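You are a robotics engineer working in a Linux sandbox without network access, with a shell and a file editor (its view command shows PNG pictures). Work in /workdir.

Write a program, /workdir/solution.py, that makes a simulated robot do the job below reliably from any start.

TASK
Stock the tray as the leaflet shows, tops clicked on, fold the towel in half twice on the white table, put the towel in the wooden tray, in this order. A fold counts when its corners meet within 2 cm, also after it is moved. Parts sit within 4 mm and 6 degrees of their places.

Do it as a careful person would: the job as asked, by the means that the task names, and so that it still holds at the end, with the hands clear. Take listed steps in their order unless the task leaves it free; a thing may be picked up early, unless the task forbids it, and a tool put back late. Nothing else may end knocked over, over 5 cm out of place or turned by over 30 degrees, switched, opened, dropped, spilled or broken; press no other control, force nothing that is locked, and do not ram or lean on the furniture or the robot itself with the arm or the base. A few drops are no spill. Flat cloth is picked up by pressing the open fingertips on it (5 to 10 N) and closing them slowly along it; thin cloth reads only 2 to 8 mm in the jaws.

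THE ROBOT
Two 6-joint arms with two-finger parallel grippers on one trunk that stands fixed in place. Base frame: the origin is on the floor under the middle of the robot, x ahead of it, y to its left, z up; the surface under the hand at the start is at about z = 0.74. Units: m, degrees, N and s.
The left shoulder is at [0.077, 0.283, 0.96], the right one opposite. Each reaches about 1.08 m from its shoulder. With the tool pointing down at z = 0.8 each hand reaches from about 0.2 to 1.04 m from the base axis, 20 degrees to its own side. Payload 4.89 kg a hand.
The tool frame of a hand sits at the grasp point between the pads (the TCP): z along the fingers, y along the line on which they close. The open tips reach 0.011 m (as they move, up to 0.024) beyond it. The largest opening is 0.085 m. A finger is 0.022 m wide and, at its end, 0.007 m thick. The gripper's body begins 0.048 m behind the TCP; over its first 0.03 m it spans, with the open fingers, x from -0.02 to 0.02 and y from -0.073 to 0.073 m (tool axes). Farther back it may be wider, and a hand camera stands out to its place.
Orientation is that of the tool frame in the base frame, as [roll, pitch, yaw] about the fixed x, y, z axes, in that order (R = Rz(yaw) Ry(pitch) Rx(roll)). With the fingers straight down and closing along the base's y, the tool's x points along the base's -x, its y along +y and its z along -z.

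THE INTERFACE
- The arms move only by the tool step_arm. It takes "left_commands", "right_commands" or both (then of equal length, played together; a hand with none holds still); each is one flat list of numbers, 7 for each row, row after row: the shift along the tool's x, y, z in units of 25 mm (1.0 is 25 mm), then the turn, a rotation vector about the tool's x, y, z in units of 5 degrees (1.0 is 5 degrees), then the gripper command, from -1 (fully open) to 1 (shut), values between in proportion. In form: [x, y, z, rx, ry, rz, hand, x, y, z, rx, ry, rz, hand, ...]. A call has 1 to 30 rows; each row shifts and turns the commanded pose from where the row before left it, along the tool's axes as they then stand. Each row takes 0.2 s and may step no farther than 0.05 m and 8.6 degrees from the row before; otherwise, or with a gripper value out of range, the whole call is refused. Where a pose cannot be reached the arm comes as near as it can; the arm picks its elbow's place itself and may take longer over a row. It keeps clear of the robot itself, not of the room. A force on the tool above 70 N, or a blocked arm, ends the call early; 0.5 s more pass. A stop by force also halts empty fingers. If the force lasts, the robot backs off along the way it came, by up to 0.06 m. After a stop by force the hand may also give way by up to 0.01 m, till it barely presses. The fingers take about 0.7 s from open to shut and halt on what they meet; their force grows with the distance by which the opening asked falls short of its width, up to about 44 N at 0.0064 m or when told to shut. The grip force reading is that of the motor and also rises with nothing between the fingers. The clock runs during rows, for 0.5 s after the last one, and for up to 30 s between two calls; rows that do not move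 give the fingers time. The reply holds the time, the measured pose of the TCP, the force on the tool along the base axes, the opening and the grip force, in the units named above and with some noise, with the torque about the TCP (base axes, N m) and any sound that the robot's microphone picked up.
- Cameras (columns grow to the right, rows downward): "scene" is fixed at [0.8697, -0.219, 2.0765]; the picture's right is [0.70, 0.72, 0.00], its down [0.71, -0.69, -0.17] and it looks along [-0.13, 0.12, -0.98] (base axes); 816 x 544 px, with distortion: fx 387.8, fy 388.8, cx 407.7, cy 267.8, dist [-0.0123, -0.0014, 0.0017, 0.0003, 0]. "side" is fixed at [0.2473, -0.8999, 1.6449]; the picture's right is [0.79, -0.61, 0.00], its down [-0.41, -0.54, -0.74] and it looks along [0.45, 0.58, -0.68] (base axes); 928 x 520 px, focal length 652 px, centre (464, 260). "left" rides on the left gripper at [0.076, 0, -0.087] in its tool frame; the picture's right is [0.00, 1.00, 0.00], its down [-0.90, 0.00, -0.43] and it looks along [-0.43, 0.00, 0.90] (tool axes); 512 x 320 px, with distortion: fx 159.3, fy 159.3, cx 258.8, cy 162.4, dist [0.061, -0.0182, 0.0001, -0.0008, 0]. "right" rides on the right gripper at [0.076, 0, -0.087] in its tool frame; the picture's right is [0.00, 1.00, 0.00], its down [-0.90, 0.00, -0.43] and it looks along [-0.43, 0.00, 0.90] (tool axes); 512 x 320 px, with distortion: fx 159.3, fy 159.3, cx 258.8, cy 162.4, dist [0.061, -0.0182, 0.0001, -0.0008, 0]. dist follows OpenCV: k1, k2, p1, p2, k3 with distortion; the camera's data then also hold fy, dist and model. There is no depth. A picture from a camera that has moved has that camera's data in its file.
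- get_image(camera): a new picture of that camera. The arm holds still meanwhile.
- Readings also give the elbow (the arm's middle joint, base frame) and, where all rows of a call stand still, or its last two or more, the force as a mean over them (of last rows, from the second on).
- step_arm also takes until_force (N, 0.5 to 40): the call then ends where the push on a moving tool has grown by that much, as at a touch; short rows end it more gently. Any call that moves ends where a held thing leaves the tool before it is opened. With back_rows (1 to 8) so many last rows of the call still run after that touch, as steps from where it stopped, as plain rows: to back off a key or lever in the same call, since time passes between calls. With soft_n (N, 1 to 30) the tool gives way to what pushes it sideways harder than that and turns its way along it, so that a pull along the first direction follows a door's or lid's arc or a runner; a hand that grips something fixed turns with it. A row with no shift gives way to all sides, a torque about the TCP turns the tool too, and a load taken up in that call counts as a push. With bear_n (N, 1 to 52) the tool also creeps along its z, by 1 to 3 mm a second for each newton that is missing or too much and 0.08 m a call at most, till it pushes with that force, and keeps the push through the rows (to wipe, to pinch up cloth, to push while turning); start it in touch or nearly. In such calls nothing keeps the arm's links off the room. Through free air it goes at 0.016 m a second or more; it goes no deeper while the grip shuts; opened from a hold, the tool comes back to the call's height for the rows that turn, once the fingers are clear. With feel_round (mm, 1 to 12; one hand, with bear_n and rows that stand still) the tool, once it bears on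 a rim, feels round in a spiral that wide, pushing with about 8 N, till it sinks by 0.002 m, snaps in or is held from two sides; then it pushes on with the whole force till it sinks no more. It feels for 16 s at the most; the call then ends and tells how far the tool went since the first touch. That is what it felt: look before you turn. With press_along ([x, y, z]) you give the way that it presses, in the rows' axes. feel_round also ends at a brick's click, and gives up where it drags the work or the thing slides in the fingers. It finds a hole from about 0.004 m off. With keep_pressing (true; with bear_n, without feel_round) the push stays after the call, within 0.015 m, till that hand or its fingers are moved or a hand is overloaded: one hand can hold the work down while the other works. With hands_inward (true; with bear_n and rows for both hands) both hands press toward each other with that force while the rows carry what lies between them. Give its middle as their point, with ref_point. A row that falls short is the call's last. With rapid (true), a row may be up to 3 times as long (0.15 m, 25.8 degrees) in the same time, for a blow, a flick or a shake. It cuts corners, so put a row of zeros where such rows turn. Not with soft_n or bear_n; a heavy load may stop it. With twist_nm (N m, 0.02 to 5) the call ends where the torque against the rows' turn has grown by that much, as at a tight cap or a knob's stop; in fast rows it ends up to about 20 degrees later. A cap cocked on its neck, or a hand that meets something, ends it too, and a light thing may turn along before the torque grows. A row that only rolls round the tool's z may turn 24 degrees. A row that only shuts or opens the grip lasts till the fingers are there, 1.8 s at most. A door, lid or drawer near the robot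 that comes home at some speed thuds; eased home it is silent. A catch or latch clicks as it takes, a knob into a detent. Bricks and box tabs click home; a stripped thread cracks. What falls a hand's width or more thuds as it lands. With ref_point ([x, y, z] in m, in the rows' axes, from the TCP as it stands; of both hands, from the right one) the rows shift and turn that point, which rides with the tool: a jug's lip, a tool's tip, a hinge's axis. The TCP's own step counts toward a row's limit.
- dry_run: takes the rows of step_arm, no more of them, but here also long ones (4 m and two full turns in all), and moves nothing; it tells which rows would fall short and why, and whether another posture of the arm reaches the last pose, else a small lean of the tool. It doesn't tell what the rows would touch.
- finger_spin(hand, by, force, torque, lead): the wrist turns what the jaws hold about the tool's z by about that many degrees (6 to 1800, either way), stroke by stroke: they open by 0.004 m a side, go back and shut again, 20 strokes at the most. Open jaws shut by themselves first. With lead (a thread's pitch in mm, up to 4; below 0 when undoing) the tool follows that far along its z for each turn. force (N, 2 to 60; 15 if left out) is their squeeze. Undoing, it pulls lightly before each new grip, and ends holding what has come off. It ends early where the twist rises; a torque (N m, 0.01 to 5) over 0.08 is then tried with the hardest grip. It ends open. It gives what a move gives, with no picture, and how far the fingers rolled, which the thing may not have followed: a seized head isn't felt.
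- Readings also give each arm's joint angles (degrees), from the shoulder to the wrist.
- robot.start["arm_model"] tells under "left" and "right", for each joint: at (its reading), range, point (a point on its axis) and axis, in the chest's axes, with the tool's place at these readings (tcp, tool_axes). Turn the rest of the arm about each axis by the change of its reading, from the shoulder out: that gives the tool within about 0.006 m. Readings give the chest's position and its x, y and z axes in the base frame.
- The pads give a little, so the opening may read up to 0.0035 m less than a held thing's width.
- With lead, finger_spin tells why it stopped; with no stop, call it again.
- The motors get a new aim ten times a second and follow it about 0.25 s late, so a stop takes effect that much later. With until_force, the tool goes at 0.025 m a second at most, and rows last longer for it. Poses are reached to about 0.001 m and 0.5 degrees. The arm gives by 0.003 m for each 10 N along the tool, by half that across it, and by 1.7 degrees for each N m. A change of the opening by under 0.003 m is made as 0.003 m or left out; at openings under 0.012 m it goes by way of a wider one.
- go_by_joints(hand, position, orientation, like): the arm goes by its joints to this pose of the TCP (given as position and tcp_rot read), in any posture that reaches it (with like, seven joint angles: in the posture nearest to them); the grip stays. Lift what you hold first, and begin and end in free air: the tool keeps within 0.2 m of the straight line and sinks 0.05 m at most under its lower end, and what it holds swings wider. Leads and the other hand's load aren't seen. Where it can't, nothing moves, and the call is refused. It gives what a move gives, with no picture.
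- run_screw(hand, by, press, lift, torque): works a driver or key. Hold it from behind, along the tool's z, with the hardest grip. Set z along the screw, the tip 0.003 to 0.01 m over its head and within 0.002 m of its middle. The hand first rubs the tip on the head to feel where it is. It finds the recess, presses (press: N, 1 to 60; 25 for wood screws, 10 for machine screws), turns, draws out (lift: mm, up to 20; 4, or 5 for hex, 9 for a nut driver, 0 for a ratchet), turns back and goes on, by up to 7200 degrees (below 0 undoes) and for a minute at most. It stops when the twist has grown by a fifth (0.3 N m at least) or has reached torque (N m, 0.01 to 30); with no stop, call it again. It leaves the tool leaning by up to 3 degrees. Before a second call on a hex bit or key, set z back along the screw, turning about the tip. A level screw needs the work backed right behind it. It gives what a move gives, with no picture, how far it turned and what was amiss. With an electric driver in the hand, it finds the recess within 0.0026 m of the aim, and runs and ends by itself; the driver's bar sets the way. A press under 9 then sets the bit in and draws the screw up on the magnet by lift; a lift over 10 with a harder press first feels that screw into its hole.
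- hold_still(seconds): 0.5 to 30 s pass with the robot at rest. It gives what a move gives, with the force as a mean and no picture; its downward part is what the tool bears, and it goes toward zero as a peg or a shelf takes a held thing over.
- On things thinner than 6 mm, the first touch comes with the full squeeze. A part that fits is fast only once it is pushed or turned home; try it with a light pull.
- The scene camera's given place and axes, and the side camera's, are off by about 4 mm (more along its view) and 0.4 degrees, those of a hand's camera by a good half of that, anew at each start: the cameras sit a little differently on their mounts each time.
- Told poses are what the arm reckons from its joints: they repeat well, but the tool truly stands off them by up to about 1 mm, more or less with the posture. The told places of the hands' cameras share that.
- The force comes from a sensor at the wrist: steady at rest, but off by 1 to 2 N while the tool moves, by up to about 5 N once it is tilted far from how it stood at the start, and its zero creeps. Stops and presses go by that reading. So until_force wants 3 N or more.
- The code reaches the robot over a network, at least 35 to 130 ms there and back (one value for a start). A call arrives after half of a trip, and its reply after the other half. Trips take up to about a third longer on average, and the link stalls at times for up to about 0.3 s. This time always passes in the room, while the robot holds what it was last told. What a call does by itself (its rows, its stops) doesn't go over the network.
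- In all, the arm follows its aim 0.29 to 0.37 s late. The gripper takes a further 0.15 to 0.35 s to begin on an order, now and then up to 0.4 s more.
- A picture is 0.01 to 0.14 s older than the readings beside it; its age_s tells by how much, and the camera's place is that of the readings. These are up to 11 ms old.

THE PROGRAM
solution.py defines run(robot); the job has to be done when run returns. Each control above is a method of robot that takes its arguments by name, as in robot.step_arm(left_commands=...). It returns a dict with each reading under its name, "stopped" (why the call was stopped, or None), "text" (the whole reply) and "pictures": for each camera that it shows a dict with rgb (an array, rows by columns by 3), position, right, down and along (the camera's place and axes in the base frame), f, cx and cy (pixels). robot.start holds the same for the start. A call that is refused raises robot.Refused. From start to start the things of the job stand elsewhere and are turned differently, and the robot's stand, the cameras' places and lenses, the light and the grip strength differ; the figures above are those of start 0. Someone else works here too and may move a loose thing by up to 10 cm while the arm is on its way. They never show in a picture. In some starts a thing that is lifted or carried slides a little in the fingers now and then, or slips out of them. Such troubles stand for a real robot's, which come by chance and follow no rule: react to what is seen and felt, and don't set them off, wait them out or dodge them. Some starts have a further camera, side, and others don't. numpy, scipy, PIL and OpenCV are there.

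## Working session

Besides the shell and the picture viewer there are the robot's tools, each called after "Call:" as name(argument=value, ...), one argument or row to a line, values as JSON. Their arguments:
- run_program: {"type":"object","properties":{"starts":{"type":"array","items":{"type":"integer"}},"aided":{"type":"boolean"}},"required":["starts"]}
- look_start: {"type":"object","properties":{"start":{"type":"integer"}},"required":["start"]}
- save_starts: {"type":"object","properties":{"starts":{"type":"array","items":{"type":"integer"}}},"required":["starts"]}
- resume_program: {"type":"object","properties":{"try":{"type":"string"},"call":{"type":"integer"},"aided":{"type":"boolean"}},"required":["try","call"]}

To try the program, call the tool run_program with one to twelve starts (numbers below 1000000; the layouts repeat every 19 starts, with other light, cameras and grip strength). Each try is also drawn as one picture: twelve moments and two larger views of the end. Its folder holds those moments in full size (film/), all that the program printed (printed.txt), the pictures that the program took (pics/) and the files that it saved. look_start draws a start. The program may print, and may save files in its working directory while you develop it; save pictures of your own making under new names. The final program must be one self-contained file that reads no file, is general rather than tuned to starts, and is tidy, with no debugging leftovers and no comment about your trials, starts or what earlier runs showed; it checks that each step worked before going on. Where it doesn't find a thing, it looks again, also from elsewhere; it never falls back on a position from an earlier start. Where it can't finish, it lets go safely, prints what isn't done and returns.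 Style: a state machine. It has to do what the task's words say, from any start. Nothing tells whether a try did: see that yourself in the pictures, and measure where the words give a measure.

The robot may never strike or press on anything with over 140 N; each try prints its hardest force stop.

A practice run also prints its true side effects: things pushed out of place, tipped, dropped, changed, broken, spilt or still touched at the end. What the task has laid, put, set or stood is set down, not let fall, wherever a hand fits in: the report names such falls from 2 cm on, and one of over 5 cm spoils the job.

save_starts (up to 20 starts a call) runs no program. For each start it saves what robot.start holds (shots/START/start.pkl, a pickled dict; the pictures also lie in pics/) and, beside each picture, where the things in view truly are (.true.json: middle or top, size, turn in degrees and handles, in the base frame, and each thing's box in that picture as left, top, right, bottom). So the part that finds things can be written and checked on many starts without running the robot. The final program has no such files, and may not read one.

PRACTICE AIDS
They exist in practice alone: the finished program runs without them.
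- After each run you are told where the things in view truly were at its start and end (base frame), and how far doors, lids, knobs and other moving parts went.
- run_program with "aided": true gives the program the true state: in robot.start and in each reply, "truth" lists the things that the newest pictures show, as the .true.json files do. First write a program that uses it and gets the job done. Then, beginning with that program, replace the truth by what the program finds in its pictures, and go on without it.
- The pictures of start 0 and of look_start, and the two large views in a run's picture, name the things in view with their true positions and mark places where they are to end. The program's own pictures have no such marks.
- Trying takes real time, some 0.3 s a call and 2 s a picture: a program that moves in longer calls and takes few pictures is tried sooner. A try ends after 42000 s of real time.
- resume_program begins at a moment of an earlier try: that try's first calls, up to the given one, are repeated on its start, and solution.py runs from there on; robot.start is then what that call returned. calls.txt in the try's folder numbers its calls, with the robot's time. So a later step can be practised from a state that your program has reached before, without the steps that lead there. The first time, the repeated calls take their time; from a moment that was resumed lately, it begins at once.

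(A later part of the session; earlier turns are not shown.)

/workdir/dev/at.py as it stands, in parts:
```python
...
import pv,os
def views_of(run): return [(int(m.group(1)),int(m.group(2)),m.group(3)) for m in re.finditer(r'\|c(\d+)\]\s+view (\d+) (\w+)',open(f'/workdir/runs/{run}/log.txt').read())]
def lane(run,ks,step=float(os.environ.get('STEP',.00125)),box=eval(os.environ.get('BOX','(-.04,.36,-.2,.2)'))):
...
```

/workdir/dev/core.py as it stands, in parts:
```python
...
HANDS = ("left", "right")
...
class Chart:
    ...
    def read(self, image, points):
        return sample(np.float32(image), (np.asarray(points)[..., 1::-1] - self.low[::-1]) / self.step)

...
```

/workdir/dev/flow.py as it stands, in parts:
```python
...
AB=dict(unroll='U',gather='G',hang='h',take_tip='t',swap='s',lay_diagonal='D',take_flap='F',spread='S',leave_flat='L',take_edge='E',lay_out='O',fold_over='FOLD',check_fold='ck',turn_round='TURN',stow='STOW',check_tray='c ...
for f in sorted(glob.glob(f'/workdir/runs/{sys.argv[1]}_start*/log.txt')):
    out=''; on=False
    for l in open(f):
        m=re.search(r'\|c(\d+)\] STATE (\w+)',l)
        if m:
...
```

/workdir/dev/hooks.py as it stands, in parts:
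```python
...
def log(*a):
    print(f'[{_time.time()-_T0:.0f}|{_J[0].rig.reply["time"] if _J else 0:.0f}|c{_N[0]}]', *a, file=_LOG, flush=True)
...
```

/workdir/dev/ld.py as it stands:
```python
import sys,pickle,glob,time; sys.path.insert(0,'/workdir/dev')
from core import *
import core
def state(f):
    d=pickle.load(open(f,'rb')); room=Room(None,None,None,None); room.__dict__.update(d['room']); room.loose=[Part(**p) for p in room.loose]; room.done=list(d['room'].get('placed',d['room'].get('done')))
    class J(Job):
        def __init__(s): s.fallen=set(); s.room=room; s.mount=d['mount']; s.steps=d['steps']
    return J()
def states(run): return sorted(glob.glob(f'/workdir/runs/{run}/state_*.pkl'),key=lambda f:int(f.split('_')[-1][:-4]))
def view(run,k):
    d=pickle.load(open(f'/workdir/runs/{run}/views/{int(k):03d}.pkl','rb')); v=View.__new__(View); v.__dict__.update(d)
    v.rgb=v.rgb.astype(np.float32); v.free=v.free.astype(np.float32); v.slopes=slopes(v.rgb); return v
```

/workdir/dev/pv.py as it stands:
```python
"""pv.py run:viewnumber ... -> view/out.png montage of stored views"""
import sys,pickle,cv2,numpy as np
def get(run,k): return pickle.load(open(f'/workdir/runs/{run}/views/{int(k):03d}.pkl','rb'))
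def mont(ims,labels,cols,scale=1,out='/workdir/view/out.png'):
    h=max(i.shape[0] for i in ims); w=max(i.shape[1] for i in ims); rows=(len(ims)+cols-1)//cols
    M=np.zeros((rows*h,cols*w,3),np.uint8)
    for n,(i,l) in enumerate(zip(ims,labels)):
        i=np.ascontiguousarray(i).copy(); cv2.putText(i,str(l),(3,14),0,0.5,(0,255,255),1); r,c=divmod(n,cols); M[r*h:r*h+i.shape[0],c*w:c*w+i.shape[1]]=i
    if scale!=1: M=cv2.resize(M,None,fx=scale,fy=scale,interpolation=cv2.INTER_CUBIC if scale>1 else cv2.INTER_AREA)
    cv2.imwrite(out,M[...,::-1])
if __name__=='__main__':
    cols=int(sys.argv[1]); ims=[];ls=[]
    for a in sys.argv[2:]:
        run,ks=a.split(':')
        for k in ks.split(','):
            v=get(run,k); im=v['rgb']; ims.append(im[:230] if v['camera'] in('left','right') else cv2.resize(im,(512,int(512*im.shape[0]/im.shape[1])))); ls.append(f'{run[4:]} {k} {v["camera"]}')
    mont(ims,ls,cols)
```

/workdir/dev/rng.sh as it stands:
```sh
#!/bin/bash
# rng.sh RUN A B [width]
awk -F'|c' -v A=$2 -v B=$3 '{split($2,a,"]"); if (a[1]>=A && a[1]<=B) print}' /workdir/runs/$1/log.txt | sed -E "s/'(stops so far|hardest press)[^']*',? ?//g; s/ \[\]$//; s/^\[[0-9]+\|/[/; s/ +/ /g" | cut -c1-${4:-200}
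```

View /workdir/view/out.png

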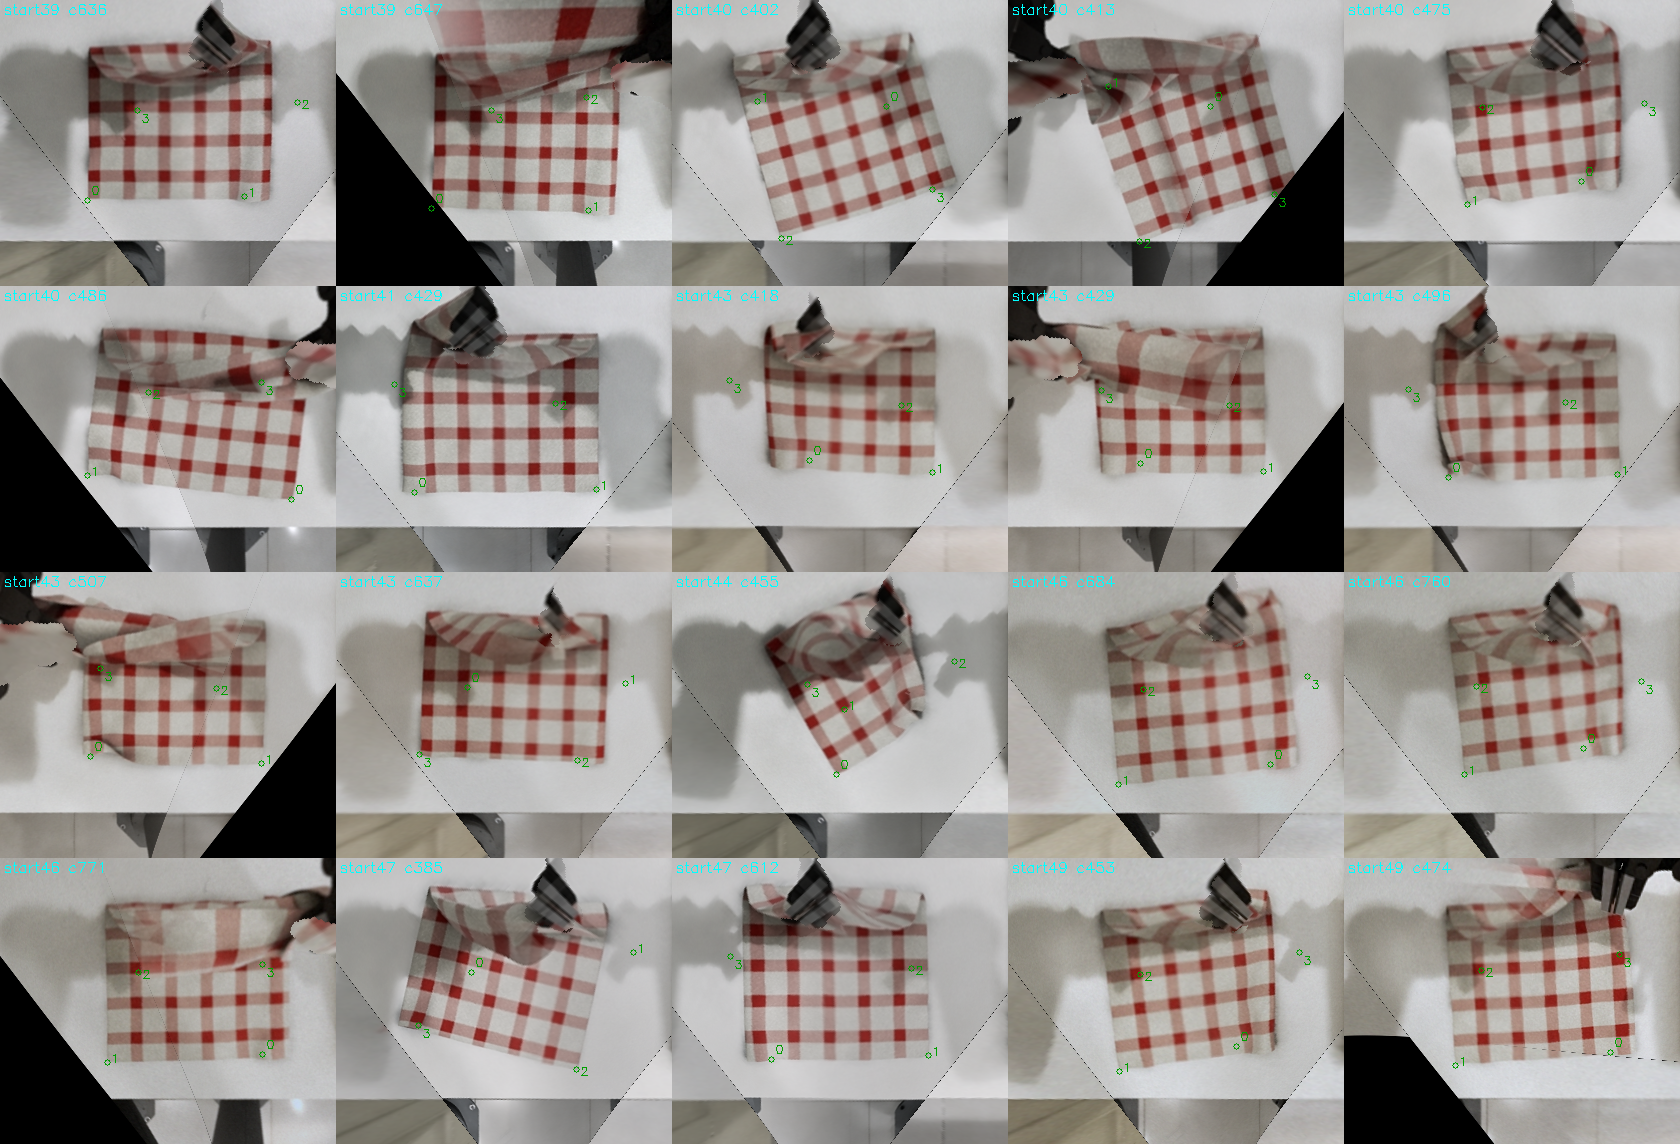

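```bash
cd /workdir && for a in "39 384 448" "43 727 788" "44 671 735"; do set -- $a; echo == $1; dev/rng.sh 026_start$1 $2 $3 170 | grep -v "step_arm\|view \|dry_run\|flattened"; done
```

```text
== 39
[752|c384] TRUE [[165,-165,10],[190,71,11],[-4,141,22],[-7,-140,23]] L:c2[12, 0, -18] R:c3[9, 1, -20]
[752|c384] STATE lay_out
[759|c387] stretch 260
[771|c391] TRUE [[-8,-155,-135],[-2,129,-134],[283,148,26],[285,-146,30]] L:c2[14, 0, -19] R:c3[10, 0, -21]
[771|c391] STATE fold_over
[771|c392] beyond [17, 14]
[771|c393] beyond [16, -14]
[777|c395] TRUE [[48,-153,1],[50,134,1],[194,146,178],[193,-146,182]] L:c2[13, 0, -18] R:c3[10, 0, -21]
[777|c397] corner 135 [584, 251, 741] (0.039, 0.0305) flaw 2 c1 err [-1, 0, 0]
[777|c397] corner 225 [583, -34, 741] (0.0305, 0.0075) flaw 0 c0 err [0, 2, 0]
[786|c401] TRUE [[47,-152,1],[55,135,1],[42,135,1],[45,-157,3]]
[786|c401] STATE check_fold
[790|c404] uppermost 135 [579, 254, 744] [39, 15] flaw 0 c2 err [2, 2, 3]
[790|c404] uppermost 225 [580, -41, 744] [15, 8] flaw 0 c3 err [0, -1, 1]
[790|c404] STATE turn_round
[803|c409] TRUE [[38,107,1],[326,102,1],[325,114,1],[33,110,3]]
[803|c409] STATE take_edge
[806|c412] stacked 135 [566, 227, 744] [16, 58] flaw 0.0 c3 err [-2, 1, 1]
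[806|c412] stacked 225 [567, 2, 744] [59, 59] flaw 0.0 c0 err [-6, -222, 3]
[827|c425] scoop True [2.9, 2.4]
[827|c426] TRUE [[-1,104,19],[276,105,1],[273,120,1],[-10,98,32]] L:c0[9, -1, -12] R:c3[-190, -2, 24]
[827|c426] STATE lay_out
[833|c429] stretch 191
[843|c433] TRUE [[283,110,21],[16,104,2],[26,125,1],[284,104,36]] L:c0[9, -1, -12] R:c3[-196, 0, 28]
[843|c433] STATE fold_over
[843|c434] beyond [25, 17]
[843|c435] beyond [24, -18]
[847|c437] TRUE [[140,108,114],[17,101,2],[26,122,1],[140,102,128]] L:c0[9, 0, -12] R:c3[-194, -1, 28]
[847|c439] stacked 135 [551, 236, 744] [52, 39] flaw 59.8 c2 err [-10, -3, 3]
[847|c439] stacked 225 [550, 15, 744] [38, 33] flaw 60.0 c1 err [-2, -203, 2]
[847|c439] TROUBLE in fold_over the towel's near edge does not lie as it should
[847|c439] TROUBLE in fold_over the towel's near edge does not lie as it should
[847|c439] STATE regroup
[876|c448] STATE gather
== 43
[1586|c727] TRUE [[4,142,13],[-7,-134,25],[202,-135,23],[204,152,13]] L:c0[13, 1, -6] R:c1[10, -1, -22]
[1586|c727] STATE lay_out
[1594|c730] stretch 261
[1606|c734] TRUE [[286,148,13],[284,-143,31],[5,-145,-139],[-6,145,-135]] L:c0[15, 1, -6] R:c1[10, -1, -23]
[1606|c734] STATE fold_over
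[1606|c735] beyond [13, 12]
[1606|c736] beyond [11, -16]
[1613|c738] TRUE [[196,150,165],[193,-139,184],[50,-163,1],[43,130,1]] L:c0[13, 0, -6] R:c1[10, 0, -22]
[1613|c740] corner 135 [576, 246, 741] (0.0075, 0.015) flaw 0 c3 err [-1, -1, 0]
[1613|c740] corner 225 [584, -45, 741] (0.015, 0.039) flaw 0 c2 err [0, 1, 0]
[1622|c744] TRUE [[37,123,21],[44,-165,3],[49,-163,1],[44,130,1]]
[1622|c744] STATE check_fold
[1626|c747] uppermost 135 [564, 241, 744] [8, 30] flaw 123 c3 err [-14, -6, 3]
[1626|c747] uppermost 225 [580, -47, 744] [30, 39] flaw 0 c1 err [2, 1, 1]
[1626|c747] STATE turn_round
[1640|c752] TRUE [[324,106,5],[33,110,3],[35,106,1],[330,96,1]]
[1640|c752] STATE take_edge
[1643|c755] stacked 135 [563, 225, 744] [32, 42] flaw 0.0 c1 err [-4, -2, 1]
[1643|c755] stacked 225 [561, 4, 744] [40, 41] flaw 0.0 c2 err [-8, -219, 3]
[1665|c768] scoop True [2.9, 2.4]
[1665|c769] TRUE [[274,116,3],[-10,103,32],[-4,106,24],[280,104,1]] L:c2[13, 0, -19] R:c1[-190, -1, 24]
[1665|c769] STATE lay_out
[1672|c772] stretch 185
[1682|c776] TRUE [[26,138,1],[284,106,37],[284,109,28],[18,118,11]] L:c2[12, 0, -19] R:c1[-195, -1, 26]
[1682|c776] STATE fold_over
[1682|c777] beyond [26, 25]
[1682|c778] beyond [16, -22]
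[1686|c780] TRUE [[27,138,1],[146,117,124],[146,119,115],[19,118,11]] L:c2[12, 0, -19] R:c1[-195, -3, 39]
[1686|c782] stacked 135 [548, 255, 744] [35, 59] flaw 110.0 c0 err [-13, 0, 3]
[1686|c782] stacked 225 [526, 26, 744] [23, 51] flaw 113.6 c3 err [-27, -209, -7]
[1686|c782] TROUBLE in fold_over the towel's near edge does not lie as it should
[1686|c782] TROUBLE in fold_over the towel's near edge does not lie as it should
[1686|c782] STATE regroup
[1711|c788] Traceback (most recent call last):
== 44
[1336|c671] TRUE [[-5,139,22],[4,-127,10],[104,-153,27],[181,57,19]] L:c0[12, 0, -18] R:c1[2, 1, 0]
[1336|c671] STATE lay_out
[1344|c674] stretch 259
[1356|c678] TRUE [[284,146,24],[286,-131,12],[-2,-166,-127],[18,105,-123]] L:c0[14, 0, -17] R:c1[2, 0, 0]
[1356|c678] STATE fold_over
[1356|c679] beyond [14, 16]
[1356|c680] beyond [26, -18]
[1362|c682] TRUE [[186,143,185],[202,-134,156],[62,-152,1],[50,137,1]] L:c0[13, 0, -19] R:c1[2, 0, 1]
[1362|c684] corner 135 [586, 202, 741] (0.0075, 0.015) flaw 0 c3 err [1, -1, 0]
[1362|c684] corner 225 [596, -85, 741] (0.015, 0.039) flaw 0 c2 err [-1, 1, 0]
[1371|c688] TRUE [[45,139,2],[78,-142,16],[64,-152,1],[50,139,1]]
[1371|c688] STATE check_fold
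[1375|c691] uppermost 135 [583, 206, 744] [8, 30] flaw 0 c0 err [3, 1, 2]
[1375|c691] uppermost 225 [601, -88, 744] [30, 39] flaw 46 c2 err [2, -2, 3]
[1375|c691] STATE turn_round
[1388|c696] TRUE [[324,114,2],[42,97,16],[33,111,1],[323,109,1]]
[1388|c696] STATE take_edge
[1391|c699] stacked 135 [566, 179, 744] [35, 41] flaw 10.8 c2 err [-1, 2, 3]
[1391|c699] stacked 225 [564, -43, 744] [40, 39] flaw 0.0 c1 err [-13, -206, -12]
[1412|c712] scoop True [2.7, 2.4]
[1412|c713] TRUE [[267,121,2],[-5,86,24],[-10,106,28],[267,116,1]] L:c1[-7, 1, -15] R:c1[-173, 1, 31]
[1412|c713] STATE lay_out
[1418|c716] stretch 186
[1428|c720] TRUE [[46,147,4],[285,89,29],[284,109,36],[39,136,3]] L:c1[-7, 1, -14] R:c1[-177, 0, 33]
[1428|c720] STATE fold_over
[1428|c721] beyond [41, 29]
[1428|c722] beyond [27, -16]
[1432|c724] TRUE [[50,146,4],[148,100,113],[148,120,121],[43,135,3]] L:c1[-7, 1, -14] R:c1[-177, -5, 45]
[1432|c726] stacked 135 [570, 210, 744] [30, 62] flaw 49.8 c3 err [-8, 9, 1]
[1432|c726] stacked 225 [545, -19, 744] [19, 58] flaw 79.2 c3 err [-33, -220, 1]
[1432|c726] TROUBLE in fold_over the towel's near edge does not lie as it should
[1432|c726] TROUBLE in fold_over the towel's near edge does not lie as it should
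[1432|c726] STATE regroup
[1460|c735] STATE gather
```

```bash
cd /workdir && cat > dev/t_folds.py <<'E'
"""t_folds.py RUN what -> top views of every fold: what in (ck1, e2, f2, ck2)"""
import sys,re,os; sys.path.insert(0,'/workdir/dev')
from ld import *
from at import views_of,lane
import pv
ims=[];ls=[]
for d in sorted(glob.glob(f'/workdir/runs/{sys.argv[1]}_start*')):
    run=os.path.basename(d); L=open(d+'/log.txt').read(); V=views_of(run); folds=0
    S=[(int(c),s) for c,s in re.findall(r'\|c(\d+)\] STATE (\w+)',L)]+[(10**6,'end')]*5
    for i,(c,s) in enumerate(S):
        if s=='regroup': folds=0
        if s=='turn_round': folds=1
        what={'check_fold':f'ck{folds+1}','fold_over':f'f{folds+1}'}.get(s)
        if what==sys.argv[2]:
            ks=[k for cc,k,cam in V if c<cc<=S[i+1][0] and cam in HANDS][-2:]
            nxt=[t for _,t in S[i+1:i+6]]; bad=nxt.index('regroup') if 'regroup' in nxt else ''
            if ks: ims.append(lane(run,ks,.0011,(-.02,.31,-.19,.19))); ls.append(f'{run[9:]}:{c} {bad}')
pv.mont(ims,ls,5)
E
python dev/t_folds.py 026 ck1
```

```text
(no output)
```

View /workdir/view/out.png

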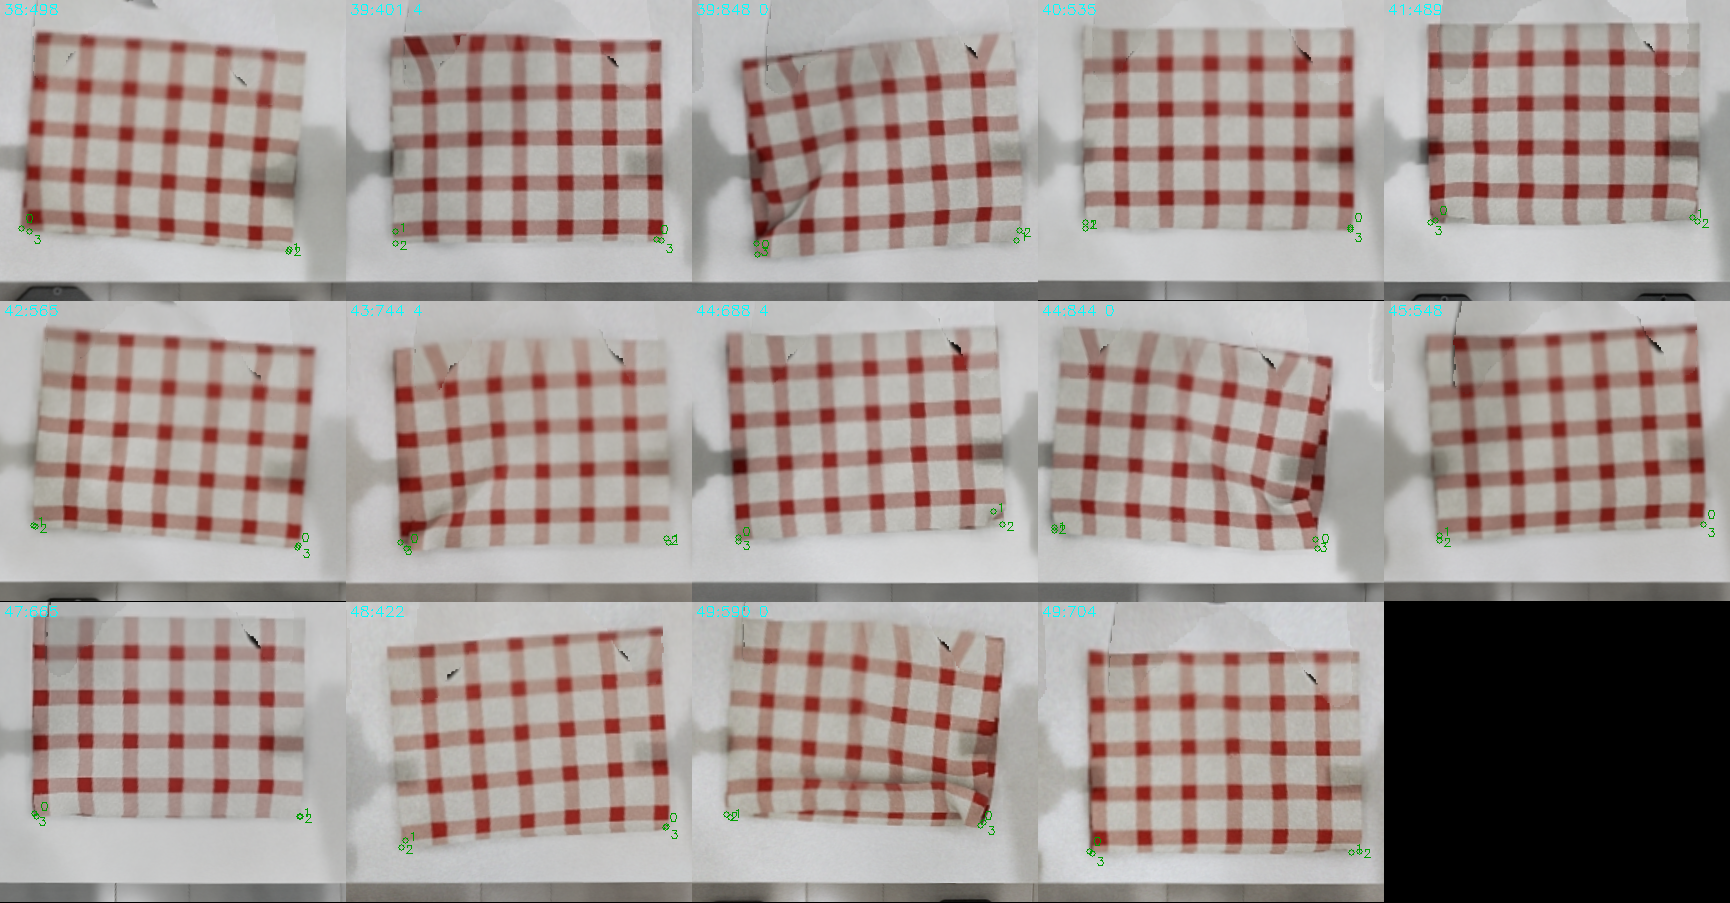

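```bash
cd /workdir && for a in "39 814 851" "44 803 847" "49 549 593" "43 703 734"; do set -- $a; echo == $1; dev/rng.sh 026_start$1 $2 $3 170 | grep -v "step_arm\|view \|dry_run"; done
```

```text
== 39
[1617|c814] TRUE [[59,165,1],[44,-124,7],[286,-147,1],[301,145,1]]
[1617|c814] STATE take_edge
[1621|c817] corner 135 [597, 280, 741] (0.0075, 0.0305) flaw 0 c0 err [3, -2, 0]
[1621|c817] corner 225 [584, -7, 741] (0.0305, 0.039) flaw 9 c1 err [5, 0, -6]
[1630|c824] flattened 135 [520, 257, 741] near [521, 260, 741] c0 err [-2, -2, 13]
[1630|c824] flattened 225 [518, -32, 741] near [519, -36, 741] c1 err [1, -3, -4]
[1642|c830] scoop True [1.6, 1.6]
[1642|c831] TRUE [[-2,138,20],[-7,-119,25],[217,-159,1],[228,133,1]] L:c0[16, 0, -17] R:c1[-13, 1, -16]
[1642|c831] STATE lay_out
[1650|c834] stretch 263
[1662|c838] TRUE [[287,148,26],[286,-129,32],[-12,-175,-116],[0,117,-131]] L:c0[17, 1, -18] R:c1[-13, 0, -16]
[1662|c838] STATE fold_over
[1662|c839] flattened 45.0 [840, 254, 741] near [846, 259, 741] c0 err [18, -11, -25]
[1662|c839] beyond [19, 12]
[1662|c840] flattened -45.0 [849, -38, 741] near [846, -36, 741] c1 err [28, -26, -31]
[1662|c840] beyond [27, -14]
[1668|c842] TRUE [[188,145,181],[199,-130,180],[57,-170,1],[45,123,1]] L:c0[17, 0, -18] R:c1[-13, 0, -16]
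[1668|c844] corner 135 [582, 238, 741] (0.0075, 0.015) flaw 0 c3 err [2, -2, 0]
[1668|c844] corner 225 [592, -54, 741] (0.015, 0.039) flaw 0 c2 err [0, -1, 0]
[1677|c848] TRUE [[30,118,6],[46,-167,9],[57,-171,1],[42,119,1]]
[1677|c848] STATE check_fold
[1681|c851] uppermost 135 [562, 232, 744] [8, 30] flaw 845 c0 err [-3, -3, -2]
[1681|c851] uppermost 225 [582, -54, 744] [30, 39] flaw 0 c1 err [1, -4, -5]
[1681|c851] TROUBLE in check_fold the corners of the fold do not meet
[1681|c851] STATE regroup
== 44
[1616|c803] TRUE [[25,-105,3],[62,181,1],[212,153,68],[281,-71,23]]
[1616|c803] STATE take_edge
[1619|c806] corner 135 [597, 247, 741] (0.039, 0.0305) flaw 4 c1 err [0, 0, 0]
[1619|c806] corner 225 [562, -39, 741] (0.0305, 0.0075) flaw 0 c0 err [2, 0, -2]
[1629|c813] flattened 135 [515, 207, 741] near [523, 211, 741] c1 err [-18, 5, 17]
[1629|c813] flattened 225 [527, -82, 741] near [521, -85, 741] c0 err [3, 2, 0]
[1638|c820] flattened 135 [517, 210, 741] near [524, 212, 741] c1 err [-16, 6, 17]
[1638|c820] flattened 225 [525, -80, 741] near [519, -83, 741] c0 err [3, 2, 0]
[1650|c826] scoop True [2.1, 2.1]
[1650|c827] TRUE [[1,-143,13],[-12,127,30],[119,160,22],[236,-79,24]] L:c1[-2, 0, -26] R:c0[14, 1, -8]
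[1650|c827] STATE lay_out
[1657|c830] stretch 269
[1669|c834] TRUE [[284,-153,17],[283,138,36],[-8,175,-117],[1,-103,-129]] L:c1[-2, -1, -27] R:c0[16, 0, -9]
[1669|c834] STATE fold_over
[1669|c835] flattened 45.0 [845, 219, 741] near [843, 214, 741] c1 err [27, 15, -35]
[1669|c835] beyond [25, 15]
[1669|c836] flattened -45.0 [832, -81, 741] near [844, -84, 741] c0 err [13, 6, -16]
[1669|c836] beyond [13, -14]
[1676|c838] TRUE [[186,-148,175],[202,141,185],[63,170,3],[46,-113,1]] L:c1[-2, 0, -27] R:c0[15, 0, -9]
[1676|c840] corner 135 [595, 236, 741] (0.039, 0.015) flaw 0 c2 err [-3, 0, -2]
[1676|c840] corner 225 [581, -46, 741] (0.015, 0.0075) flaw 15 c3 err [0, 1, 0]
[1689|c844] TRUE [[38,-118,2],[57,172,1],[61,171,2],[48,-116,1]]
[1689|c844] STATE check_fold
[1693|c847] uppermost 135 [591, 243, 744] [39, 30] flaw 4 c1 err [-1, 5, 3]
[1693|c847] uppermost 225 [574, -39, 744] [30, 8] flaw 801 c0 err [1, 13, 2]
[1693|c847] TROUBLE in check_fold the corners of the fold do not meet
[1693|c847] STATE regroup
== 49
[1171|c549] TRUE [[36,-98,1],[83,191,1],[202,166,51],[266,-71,23]]
[1171|c549] STATE take_edge
[1173|c552] corner 135 [573, 158, 741] (0.039, 0.0305) flaw 0 c1 err [5, 0, 0]
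[1173|c552] corner 225 [521, -129, 741] (0.0305, 0.0075) flaw 0 c0 err [0, 2, 0]
[1184|c559] flattened 135 [465, 101, 741] near [465, 106, 741] c1 err [-1, -1, 13]
[1184|c559] flattened 225 [477, -189, 741] near [473, -190, 741] c0 err [-1, 1, 0]
[1193|c566] flattened 135 [471, 113, 741] near [468, 114, 741] c1 err [2, 0, 9]
[1193|c566] flattened 225 [468, -178, 741] near [469, -181, 741] c0 err [-5, 0, 11]
[1204|c572] scoop True [1.6, 2.0]
[1204|c573] TRUE [[-9,-140,28],[-9,137,29],[95,141,46],[207,-84,24]] L:c1[6, 0, -25] R:c0[10, 0, -27]
[1204|c573] STATE lay_out
[1212|c576] stretch 260
[1224|c580] TRUE [[286,-144,36],[286,143,36],[-6,156,-113],[-8,-126,-110]] L:c1[6, 0, -25] R:c0[11, 0, -27]
[1224|c580] STATE fold_over
[1224|c581] flattened 45.0 [804, 113, 741] near [796, 113, 741] c1 err [33, 3, -35]
[1224|c581] beyond [32, 15]
[1224|c582] flattened -45.0 [801, -180, 741] near [796, -174, 741] c0 err [30, -3, -35]
[1224|c582] beyond [31, -20]
[1231|c584] TRUE [[194,-146,188],[195,144,185],[71,149,5],[75,-135,10]] L:c1[6, 0, -24] R:c0[11, -1, -27]
[1231|c586] corner 135 [556, 113, 741] (0.039, 0.015) flaw 0 c2 err [0, -3, -4]
[1231|c586] corner 225 [556, -169, 741] (0.015, 0.0075) flaw 28 c3 err [-4, -1, -9]
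[1240|c590] TRUE [[63,-128,22],[72,147,2],[76,152,1],[67,-131,10]]
[1240|c590] STATE check_fold
[1243|c593] uppermost 135 [562, 116, 744] [39, 30] flaw 46 c2 err [1, -3, 3]
[1243|c593] uppermost 225 [547, -167, 744] [30, 8] flaw 934 c3 err [-5, -3, -6]
[1243|c593] TROUBLE in check_fold the corners of the fold do not meet
[1243|c593] STATE regroup
== 43
[1550|c703] TRUE [[68,109,1],[84,-184,1],[301,-162,23],[286,124,13]]
[1550|c703] STATE take_edge
[1554|c706] corner 135 [603, 223, 741] (0.0075, 0.0305) flaw 0 c0 err [1, -3, 0]
[1554|c706] corner 225 [618, -67, 741] (0.0305, 0.039) flaw 0 c1 err [0, 0, 0]
[1565|c713] flattened 135 [518, 265, 741] near [518, 269, 741] c0 err [-1, 0, 1]
[1565|c713] flattened 225 [530, -27, 741] near [526, -28, 741] c1 err [1, 2, 0]
[1574|c720] flattened 135 [518, 266, 741] near [517, 268, 741] c0 err [-1, 0, 2]
[1574|c720] flattened 225 [519, -24, 741] near [516, -27, 741] c1 err [0, 2, 5]
[1586|c726] scoop True [1.6, 1.6]
[1586|c727] TRUE [[4,142,13],[-7,-134,25],[202,-135,23],[204,152,13]] L:c0[13, 1, -6] R:c1[10, -1, -22]
[1586|c727] STATE lay_out
[1594|c730] stretch 261
[1606|c734] TRUE [[286,148,13],[284,-143,31],[5,-145,-139],[-6,145,-135]] L:c0[15, 1, -6] R:c1[10, -1, -23]
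[1606|c734] STATE fold_over
```

```bash
cd /workdir && cat > dev/t_f1.py <<'E'
import sys,re,glob,numpy as np
for f in sorted(glob.glob(f'/workdir/runs/{sys.argv[1]}_start*/log.txt')):
    L=open(f).read()
    for m in re.finditer(r'\|c(\d+)\] STATE fold_over',L):
        rest=L[m.end():]; n=re.search(r'STATE (\w+)',rest)
        if not n: continue
        seg=rest[:n.start()]
        if 'stacked' in seg or n.group(1)!='check_fold': continue
        T=re.findall(r'TRUE (\S+) ?(.*)',seg); before=L[:m.start()]
        print(f[-10:-8],m.group(1),re.findall(r'scoop True (.*)',before)[-1],re.findall(r'stretch (.*)',before)[-1],T[0][1].replace(', ',','),'beyond',*[b.replace(' ','') for b in re.findall(r'beyond (.*)',seg)],'flaws',re.findall(r'uppermost.*flaw (\w+)',rest)[:2],T[-1][0])
E
python dev/t_f1.py 026
```

```text
38 488 [1.5, 2.1] 265 L:c3[6,0,-23] R:c2[16,0,-5] beyond [33,19] [15,-13] flaws ['0', '0'] [[59,166,1],[34,-128,2],[36,-129,2],[56,157,2]]
39 391 [1.6, 1.6] 260 L:c2[13,0,-18] R:c3[10,0,-21] beyond [17,14] [16,-14] flaws ['0', '0'] [[47,-152,1],[55,135,1],[42,135,1],[45,-157,3]]
39 838 [1.6, 1.6] 263 L:c0[17,0,-18] R:c1[-13,0,-16] beyond [19,12] [27,-14] flaws ['845', '0'] [[30,118,6],[46,-167,9],[57,-171,1],[42,119,1]]
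40 525 [2.1, 2.1] 267 L:c1[4,0,-24] R:c0[9,0,-27] beyond [31,11] [31,-20] flaws ['0', '0'] [[58,-154,3],[57,138,1],[64,137,1],[56,-154,1]]
41 479 [2.0, 1.6] 263 L:c0[5,0,-19] R:c1[6,0,-19] beyond [28,10] [29,-17] flaws ['0', '0'] [[68,133,3],[71,-150,14],[67,-155,1],[66,138,1]]
42 555 [2.0, 1.5] 259 L:c2[12,0,-26] R:c3[14,0,-16] beyond [33,18] [17,-18] flaws ['0', '0'] [[37,-138,1],[61,152,1],[60,150,2],[39,-139,2]]
43 734 [1.6, 1.6] 261 L:c0[13,0,-6] R:c1[10,0,-22] beyond [13,12] [11,-16] flaws ['123', '0'] [[37,123,21],[44,-165,3],[49,-163,1],[44,130,1]]
44 678 [1.5, 2.1] 259 L:c0[13,0,-19] R:c1[2,0,1] beyond [14,16] [26,-18] flaws ['0', '46'] [[45,139,2],[78,-142,16],[64,-152,1],[50,139,1]]
44 834 [2.1, 2.1] 269 L:c1[-2,0,-27] R:c0[15,0,-9] beyond [25,15] [13,-14] flaws ['4', '801'] [[38,-118,2],[57,172,1],[61,171,2],[48,-116,1]]
45 538 [1.6, 1.9] 263 L:c2[16,0,-13] R:c3[0,0,-27] beyond [20,14] [32,-17] flaws ['0', '0'] [[64,-162,1],[51,128,1],[46,128,3],[64,-162,3]]
47 655 [2.1, 2.1] 260 L:c0[4,1,-30] R:c1[4,0,-29] beyond [35,15] [32,-17] flaws ['0', '0'] [[73,149,7],[73,-140,4],[73,-141,1],[76,151,1]]
48 412 [2.0, 1.7] 262 L:c2[19,0,-14] R:c3[5,0,-21] beyond [18,18] [30,-19] flaws ['0', '0'] [[60,-162,2],[46,124,1],[39,128,3],[62,-163,4]]
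49 580 [1.6, 2.0] 260 L:c1[6,0,-24] R:c0[11,-1,-27] beyond [32,15] [31,-20] flaws ['46', '934'] [[63,-128,22],[72,147,2],[76,152,1],[67,-131,10]]
49 694 [1.2, 1.6] 272 L:c3[4,0,-4] R:c2[16,0,-17] beyond [16,0] [16,-19] flaws ['0', '0'] [[35,133,2],[34,-155,1],[35,-164,11],[33,129,5]]
```

```bash
cd /workdir && cat > dev/t_raw.py <<'E'
import sys,re; sys.path.insert(0,'/workdir/dev')
from ld import *
from at import views_of
import pv
ims=[];ls=[]
for a in sys.argv[2:]:
    run,cs=a.split(':'); V=views_of(run)
    for c in map(int,cs.split(',')):
        for k in [k for cc,k,cam in V if cc>c and cam in HANDS][:2]: ims.append(view(run,k).rgb.astype(np.uint8)[:,50:462]); ls.append(f'{run[4:]} c{c} v{k}')
pv.mont(ims,ls,int(sys.argv[1]))
E
python dev/t_raw.py 4 026_start49:584 026_start44:838 026_start39:842 026_start43:738 026_start40:529 026_start47:659 026_start41:483 026_start39:395
```

```text
(no output)
```

View /workdir/view/out.png

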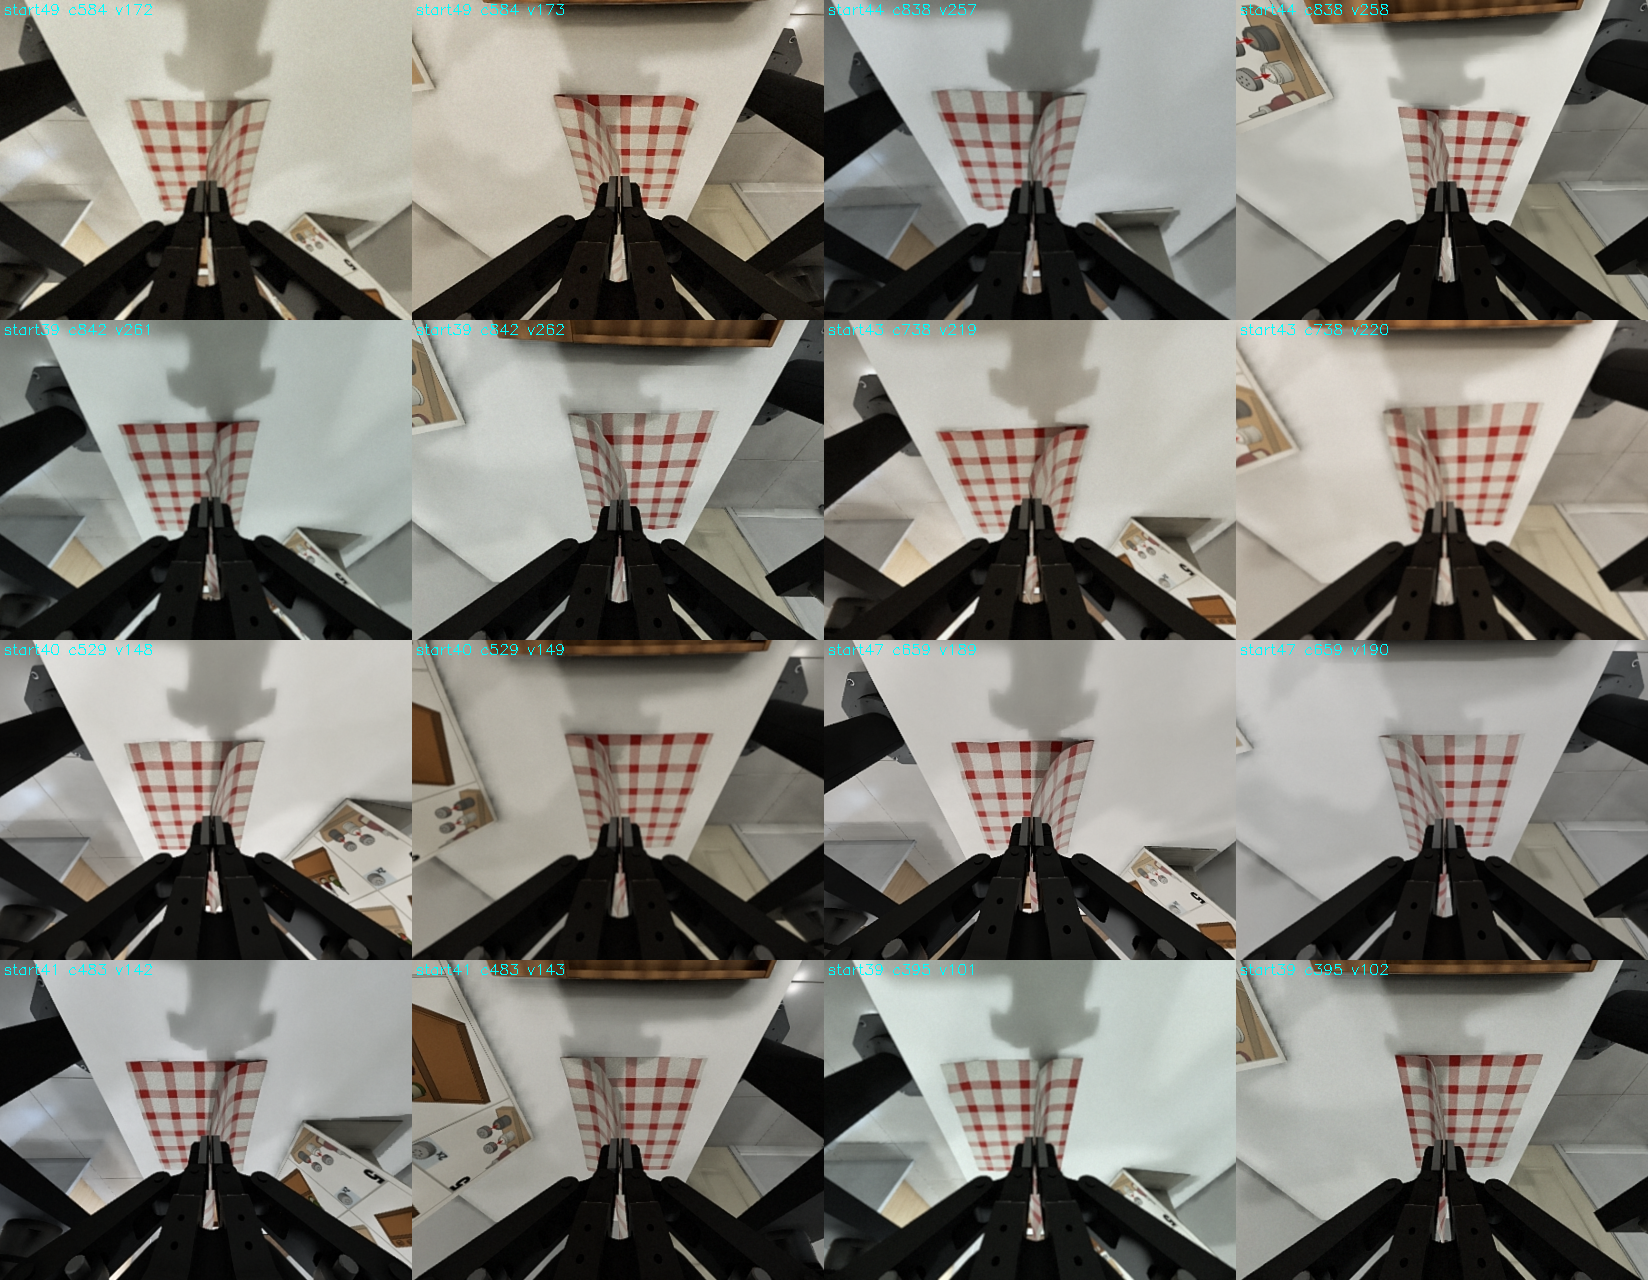

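```bash
cd /workdir && cat > dev/chain.py <<'E'
import numpy as np, sys
A=.0367
def run(path, K, depth, est, mu=.8, dt=.002):
    """batch over K, depth, est (arrays). path: (more,height,dip) in m; x=0 at near edge"""
    B=len(K); x=np.zeros((B,13,2)); x[:,:7,0]=np.arange(7)*A; x[:,7:,0]=6*A; x[:,7:,1]=np.arange(1,7)*A; v=np.zeros_like(x)
    pts=[np.c_[np.full(B,.22),.22-depth,np.full(B,90)]]+[np.c_[m+(est if rel else 0*est),np.full(B,h),np.full(B,d)] for m,h,d,rel in path]
    floor=np.r_[np.zeros(7),np.full(6,.002)]; w=np.ones(13); w[0]=2; w[12]=0; top=np.zeros(B)
    for a,b in zip(pts,pts[1:]+[pts[-1]]):
        n=int(max(np.linalg.norm((b-a)[:,:2],axis=1).max()/.072,np.abs(b-a)[:,2].max()/12.5,.4)/dt)
        for s in np.linspace(0,1,n):
            g=a+(b-a)*s; u=np.c_[np.cos(np.radians(g[:,2])),-np.sin(np.radians(g[:,2]))]
            d2=x[:,:-2]-2*x[:,1:-1]+x[:,2:]; f=np.zeros_like(x); f[:,:-2]-=d2; f[:,1:-1]+=2*d2; f[:,2:]-=d2
            v+=dt*(f*(K*9.81/A)[:,None,None]*w[:,None]+[0,-9.81]); v*=1-6*dt; p=x+dt*v; lam=np.zeros((B,13))
            p[:,12]=g[:,:2]-u*depth[:,None]
            for it in range(10):
                p[:,11]+=.3*(p[:,12]+A*u-p[:,11])
                for o in (0,1):
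                    i=np.arange(o,12,2); d=p[:,i+1]-p[:,i]; l=np.linalg.norm(d,axis=2,keepdims=True); c=d*(1-A/l)/(w[i]+w[i+1])[:,None]
                    p[:,i]+=c*w[i,None]; p[:,i+1]-=c*w[i+1,None]
                pen=np.maximum(floor-p[...,1],0); p[...,1]+=pen
                p[...,0]-=np.clip(p[...,0]-x[...,0],-mu*pen,mu*pen)
            v=(p-x)/dt; x=p; top=np.maximum(top,x[:,6,1])
    return x,top
if __name__=='__main__':
    H=.205; pre=[(.26,.19,90,0),(.144,.164,90,0)]
    P={'now':pre+[(.54*H,.75*H,75,1),(.15*H,.42*H,60,1),(0,.014,52,1)],
       'mid':pre+[(.5*H,.62*H,80,1),(.2*H,.32*H,65,1),(0,.014,52,1)],
       'tri':pre+[(.55*H,.55*H,85,1),(.22*H,.24*H,70,1),(0,.014,52,1)],
       'tri2':[(.26,.18,90,0),(.16,.145,90,0)]+[(.45*H,.5*H,85,1),(.18*H,.24*H,70,1),(0,.014,52,1)]}
    G=[(k,d,d+e) for k in (0,.15,.4,.8) for d in (.016,.032) for e in (-.006,.002,.008)]; K,D,E=map(np.array,zip(*G))
    for n,p in P.items():
        x,top=run(p,K,D,E); print(n)
        for r in range(4): print('  K',K[r*6],*[f'{top[j]*1000:3.0f}/{x[j,6,1]*1000:2.0f}/{x[j,7:12,1].max()*1000:2.0f}/{x[j,0,0]*1000:3.0f}|' for j in range(r*6,r*6+6)])
E
time python dev/chain.py
```

```text
now
  K 0.0   1/ 0/ 2/-13|   1/ 0/ 2/ -5|   1/ 0/ 2/  1|   7/ 0/10/ -9|   7/ 0/10/ -1|   7/ 0/10/  5|
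  K 0.15   2/ 0/ 2/-13|   2/ 0/ 2/ -5|   2/ 0/ 2/  1|   8/ 0/10/ -9|   8/ 0/10/ -1|   8/ 0/10/  5|
  K 0.4   2/ 0/ 2/-13|   2/ 0/ 2/ -5|   2/ 0/ 2/  1|   9/ 0/10/ -9|   9/ 0/10/ -1|   9/ 0/10/  5|
  K 0.8   3/ 0/ 2/-13|   3/ 0/ 2/ -5|   3/ 0/ 2/  1|  11/ 0/10/ -9|  11/ 0/10/ -1|  11/ 0/10/  5|
mid
  K 0.0   1/ 0/ 2/-12|   1/ 0/ 2/ -4|  38/37/ 2/ 16|   7/ 0/10/ -9|   7/ 0/10/ -1|  15/ 0/10/  5|
  K 0.15   2/ 0/ 2/-12|   2/ 0/ 2/ -4|  36/35/ 8/ 16|   8/ 0/10/ -9|   8/ 0/10/ -1|  11/ 0/10/  5|
  K 0.4   2/ 0/ 2/-12|   2/ 0/ 2/ -4|  33/33/12/ 15|   9/ 0/10/ -9|   9/ 0/10/ -1|  10/ 0/10/  5|
  K 0.8   3/ 0/ 2/-12|   3/ 0/ 2/ -4|  33/33/14/ 15|  11/ 0/10/ -9|  11/ 0/10/ -1|  11/ 0/10/  5|
tri
  K 0.0   8/ 0/ 2/-11|   1/ 0/ 2/ -3|   1/ 0/ 9/  1|   7/ 0/10/ -9|   7/ 0/10/ -1|  28/ 0/10/  5|
  K 0.15   7/ 0/ 2/-11|  31/ 0/ 2/ -3|   2/ 0/ 8/  2|   8/ 0/10/ -9|   8/ 0/10/ -1|   8/ 0/19/  1|
  K 0.4   6/ 0/ 2/-11|  28/ 0/ 2/ -3|  37/ 0/ 2/  3|   9/ 0/10/ -9|   9/ 0/10/ -1|  28/ 0/10/  5|
  K 0.8   3/ 0/ 2/-11|   3/ 0/ 2/ -3|   3/ 0/14/ -2|  11/ 0/10/ -9|  11/ 0/10/ -1|  33/33/14/ 19|
tri2
  K 0.0   2/ 0/ 2/-11|   2/ 0/ 2/ -3|   2/ 0/10/  1|   1/ 0/10/ -9|   1/ 0/10/ -1|  37/37/10/ 16|
  K 0.15   3/ 0/ 2/-11|  10/ 0/ 2/ -3|   3/ 0/11/  0|   1/ 0/10/ -9|   1/ 0/10/ -1|   1/ 0/10/  5|
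  K 0.4   3/ 0/ 2/-11|   3/ 0/ 2/ -3|   3/ 0/12/ -0|   2/ 0/10/ -9|   2/ 0/10/ -1|   2/ 0/12/  2|
  K 0.8   3/ 0/ 2/-11|   3/ 0/ 2/ -3|   3/ 0/12/ -1|   4/ 0/10/ -9|   4/ 0/10/ -1|   4/ 0/14/  0|
real	0m12.268s
user	0m12.179s
sys	0m0.020s
```

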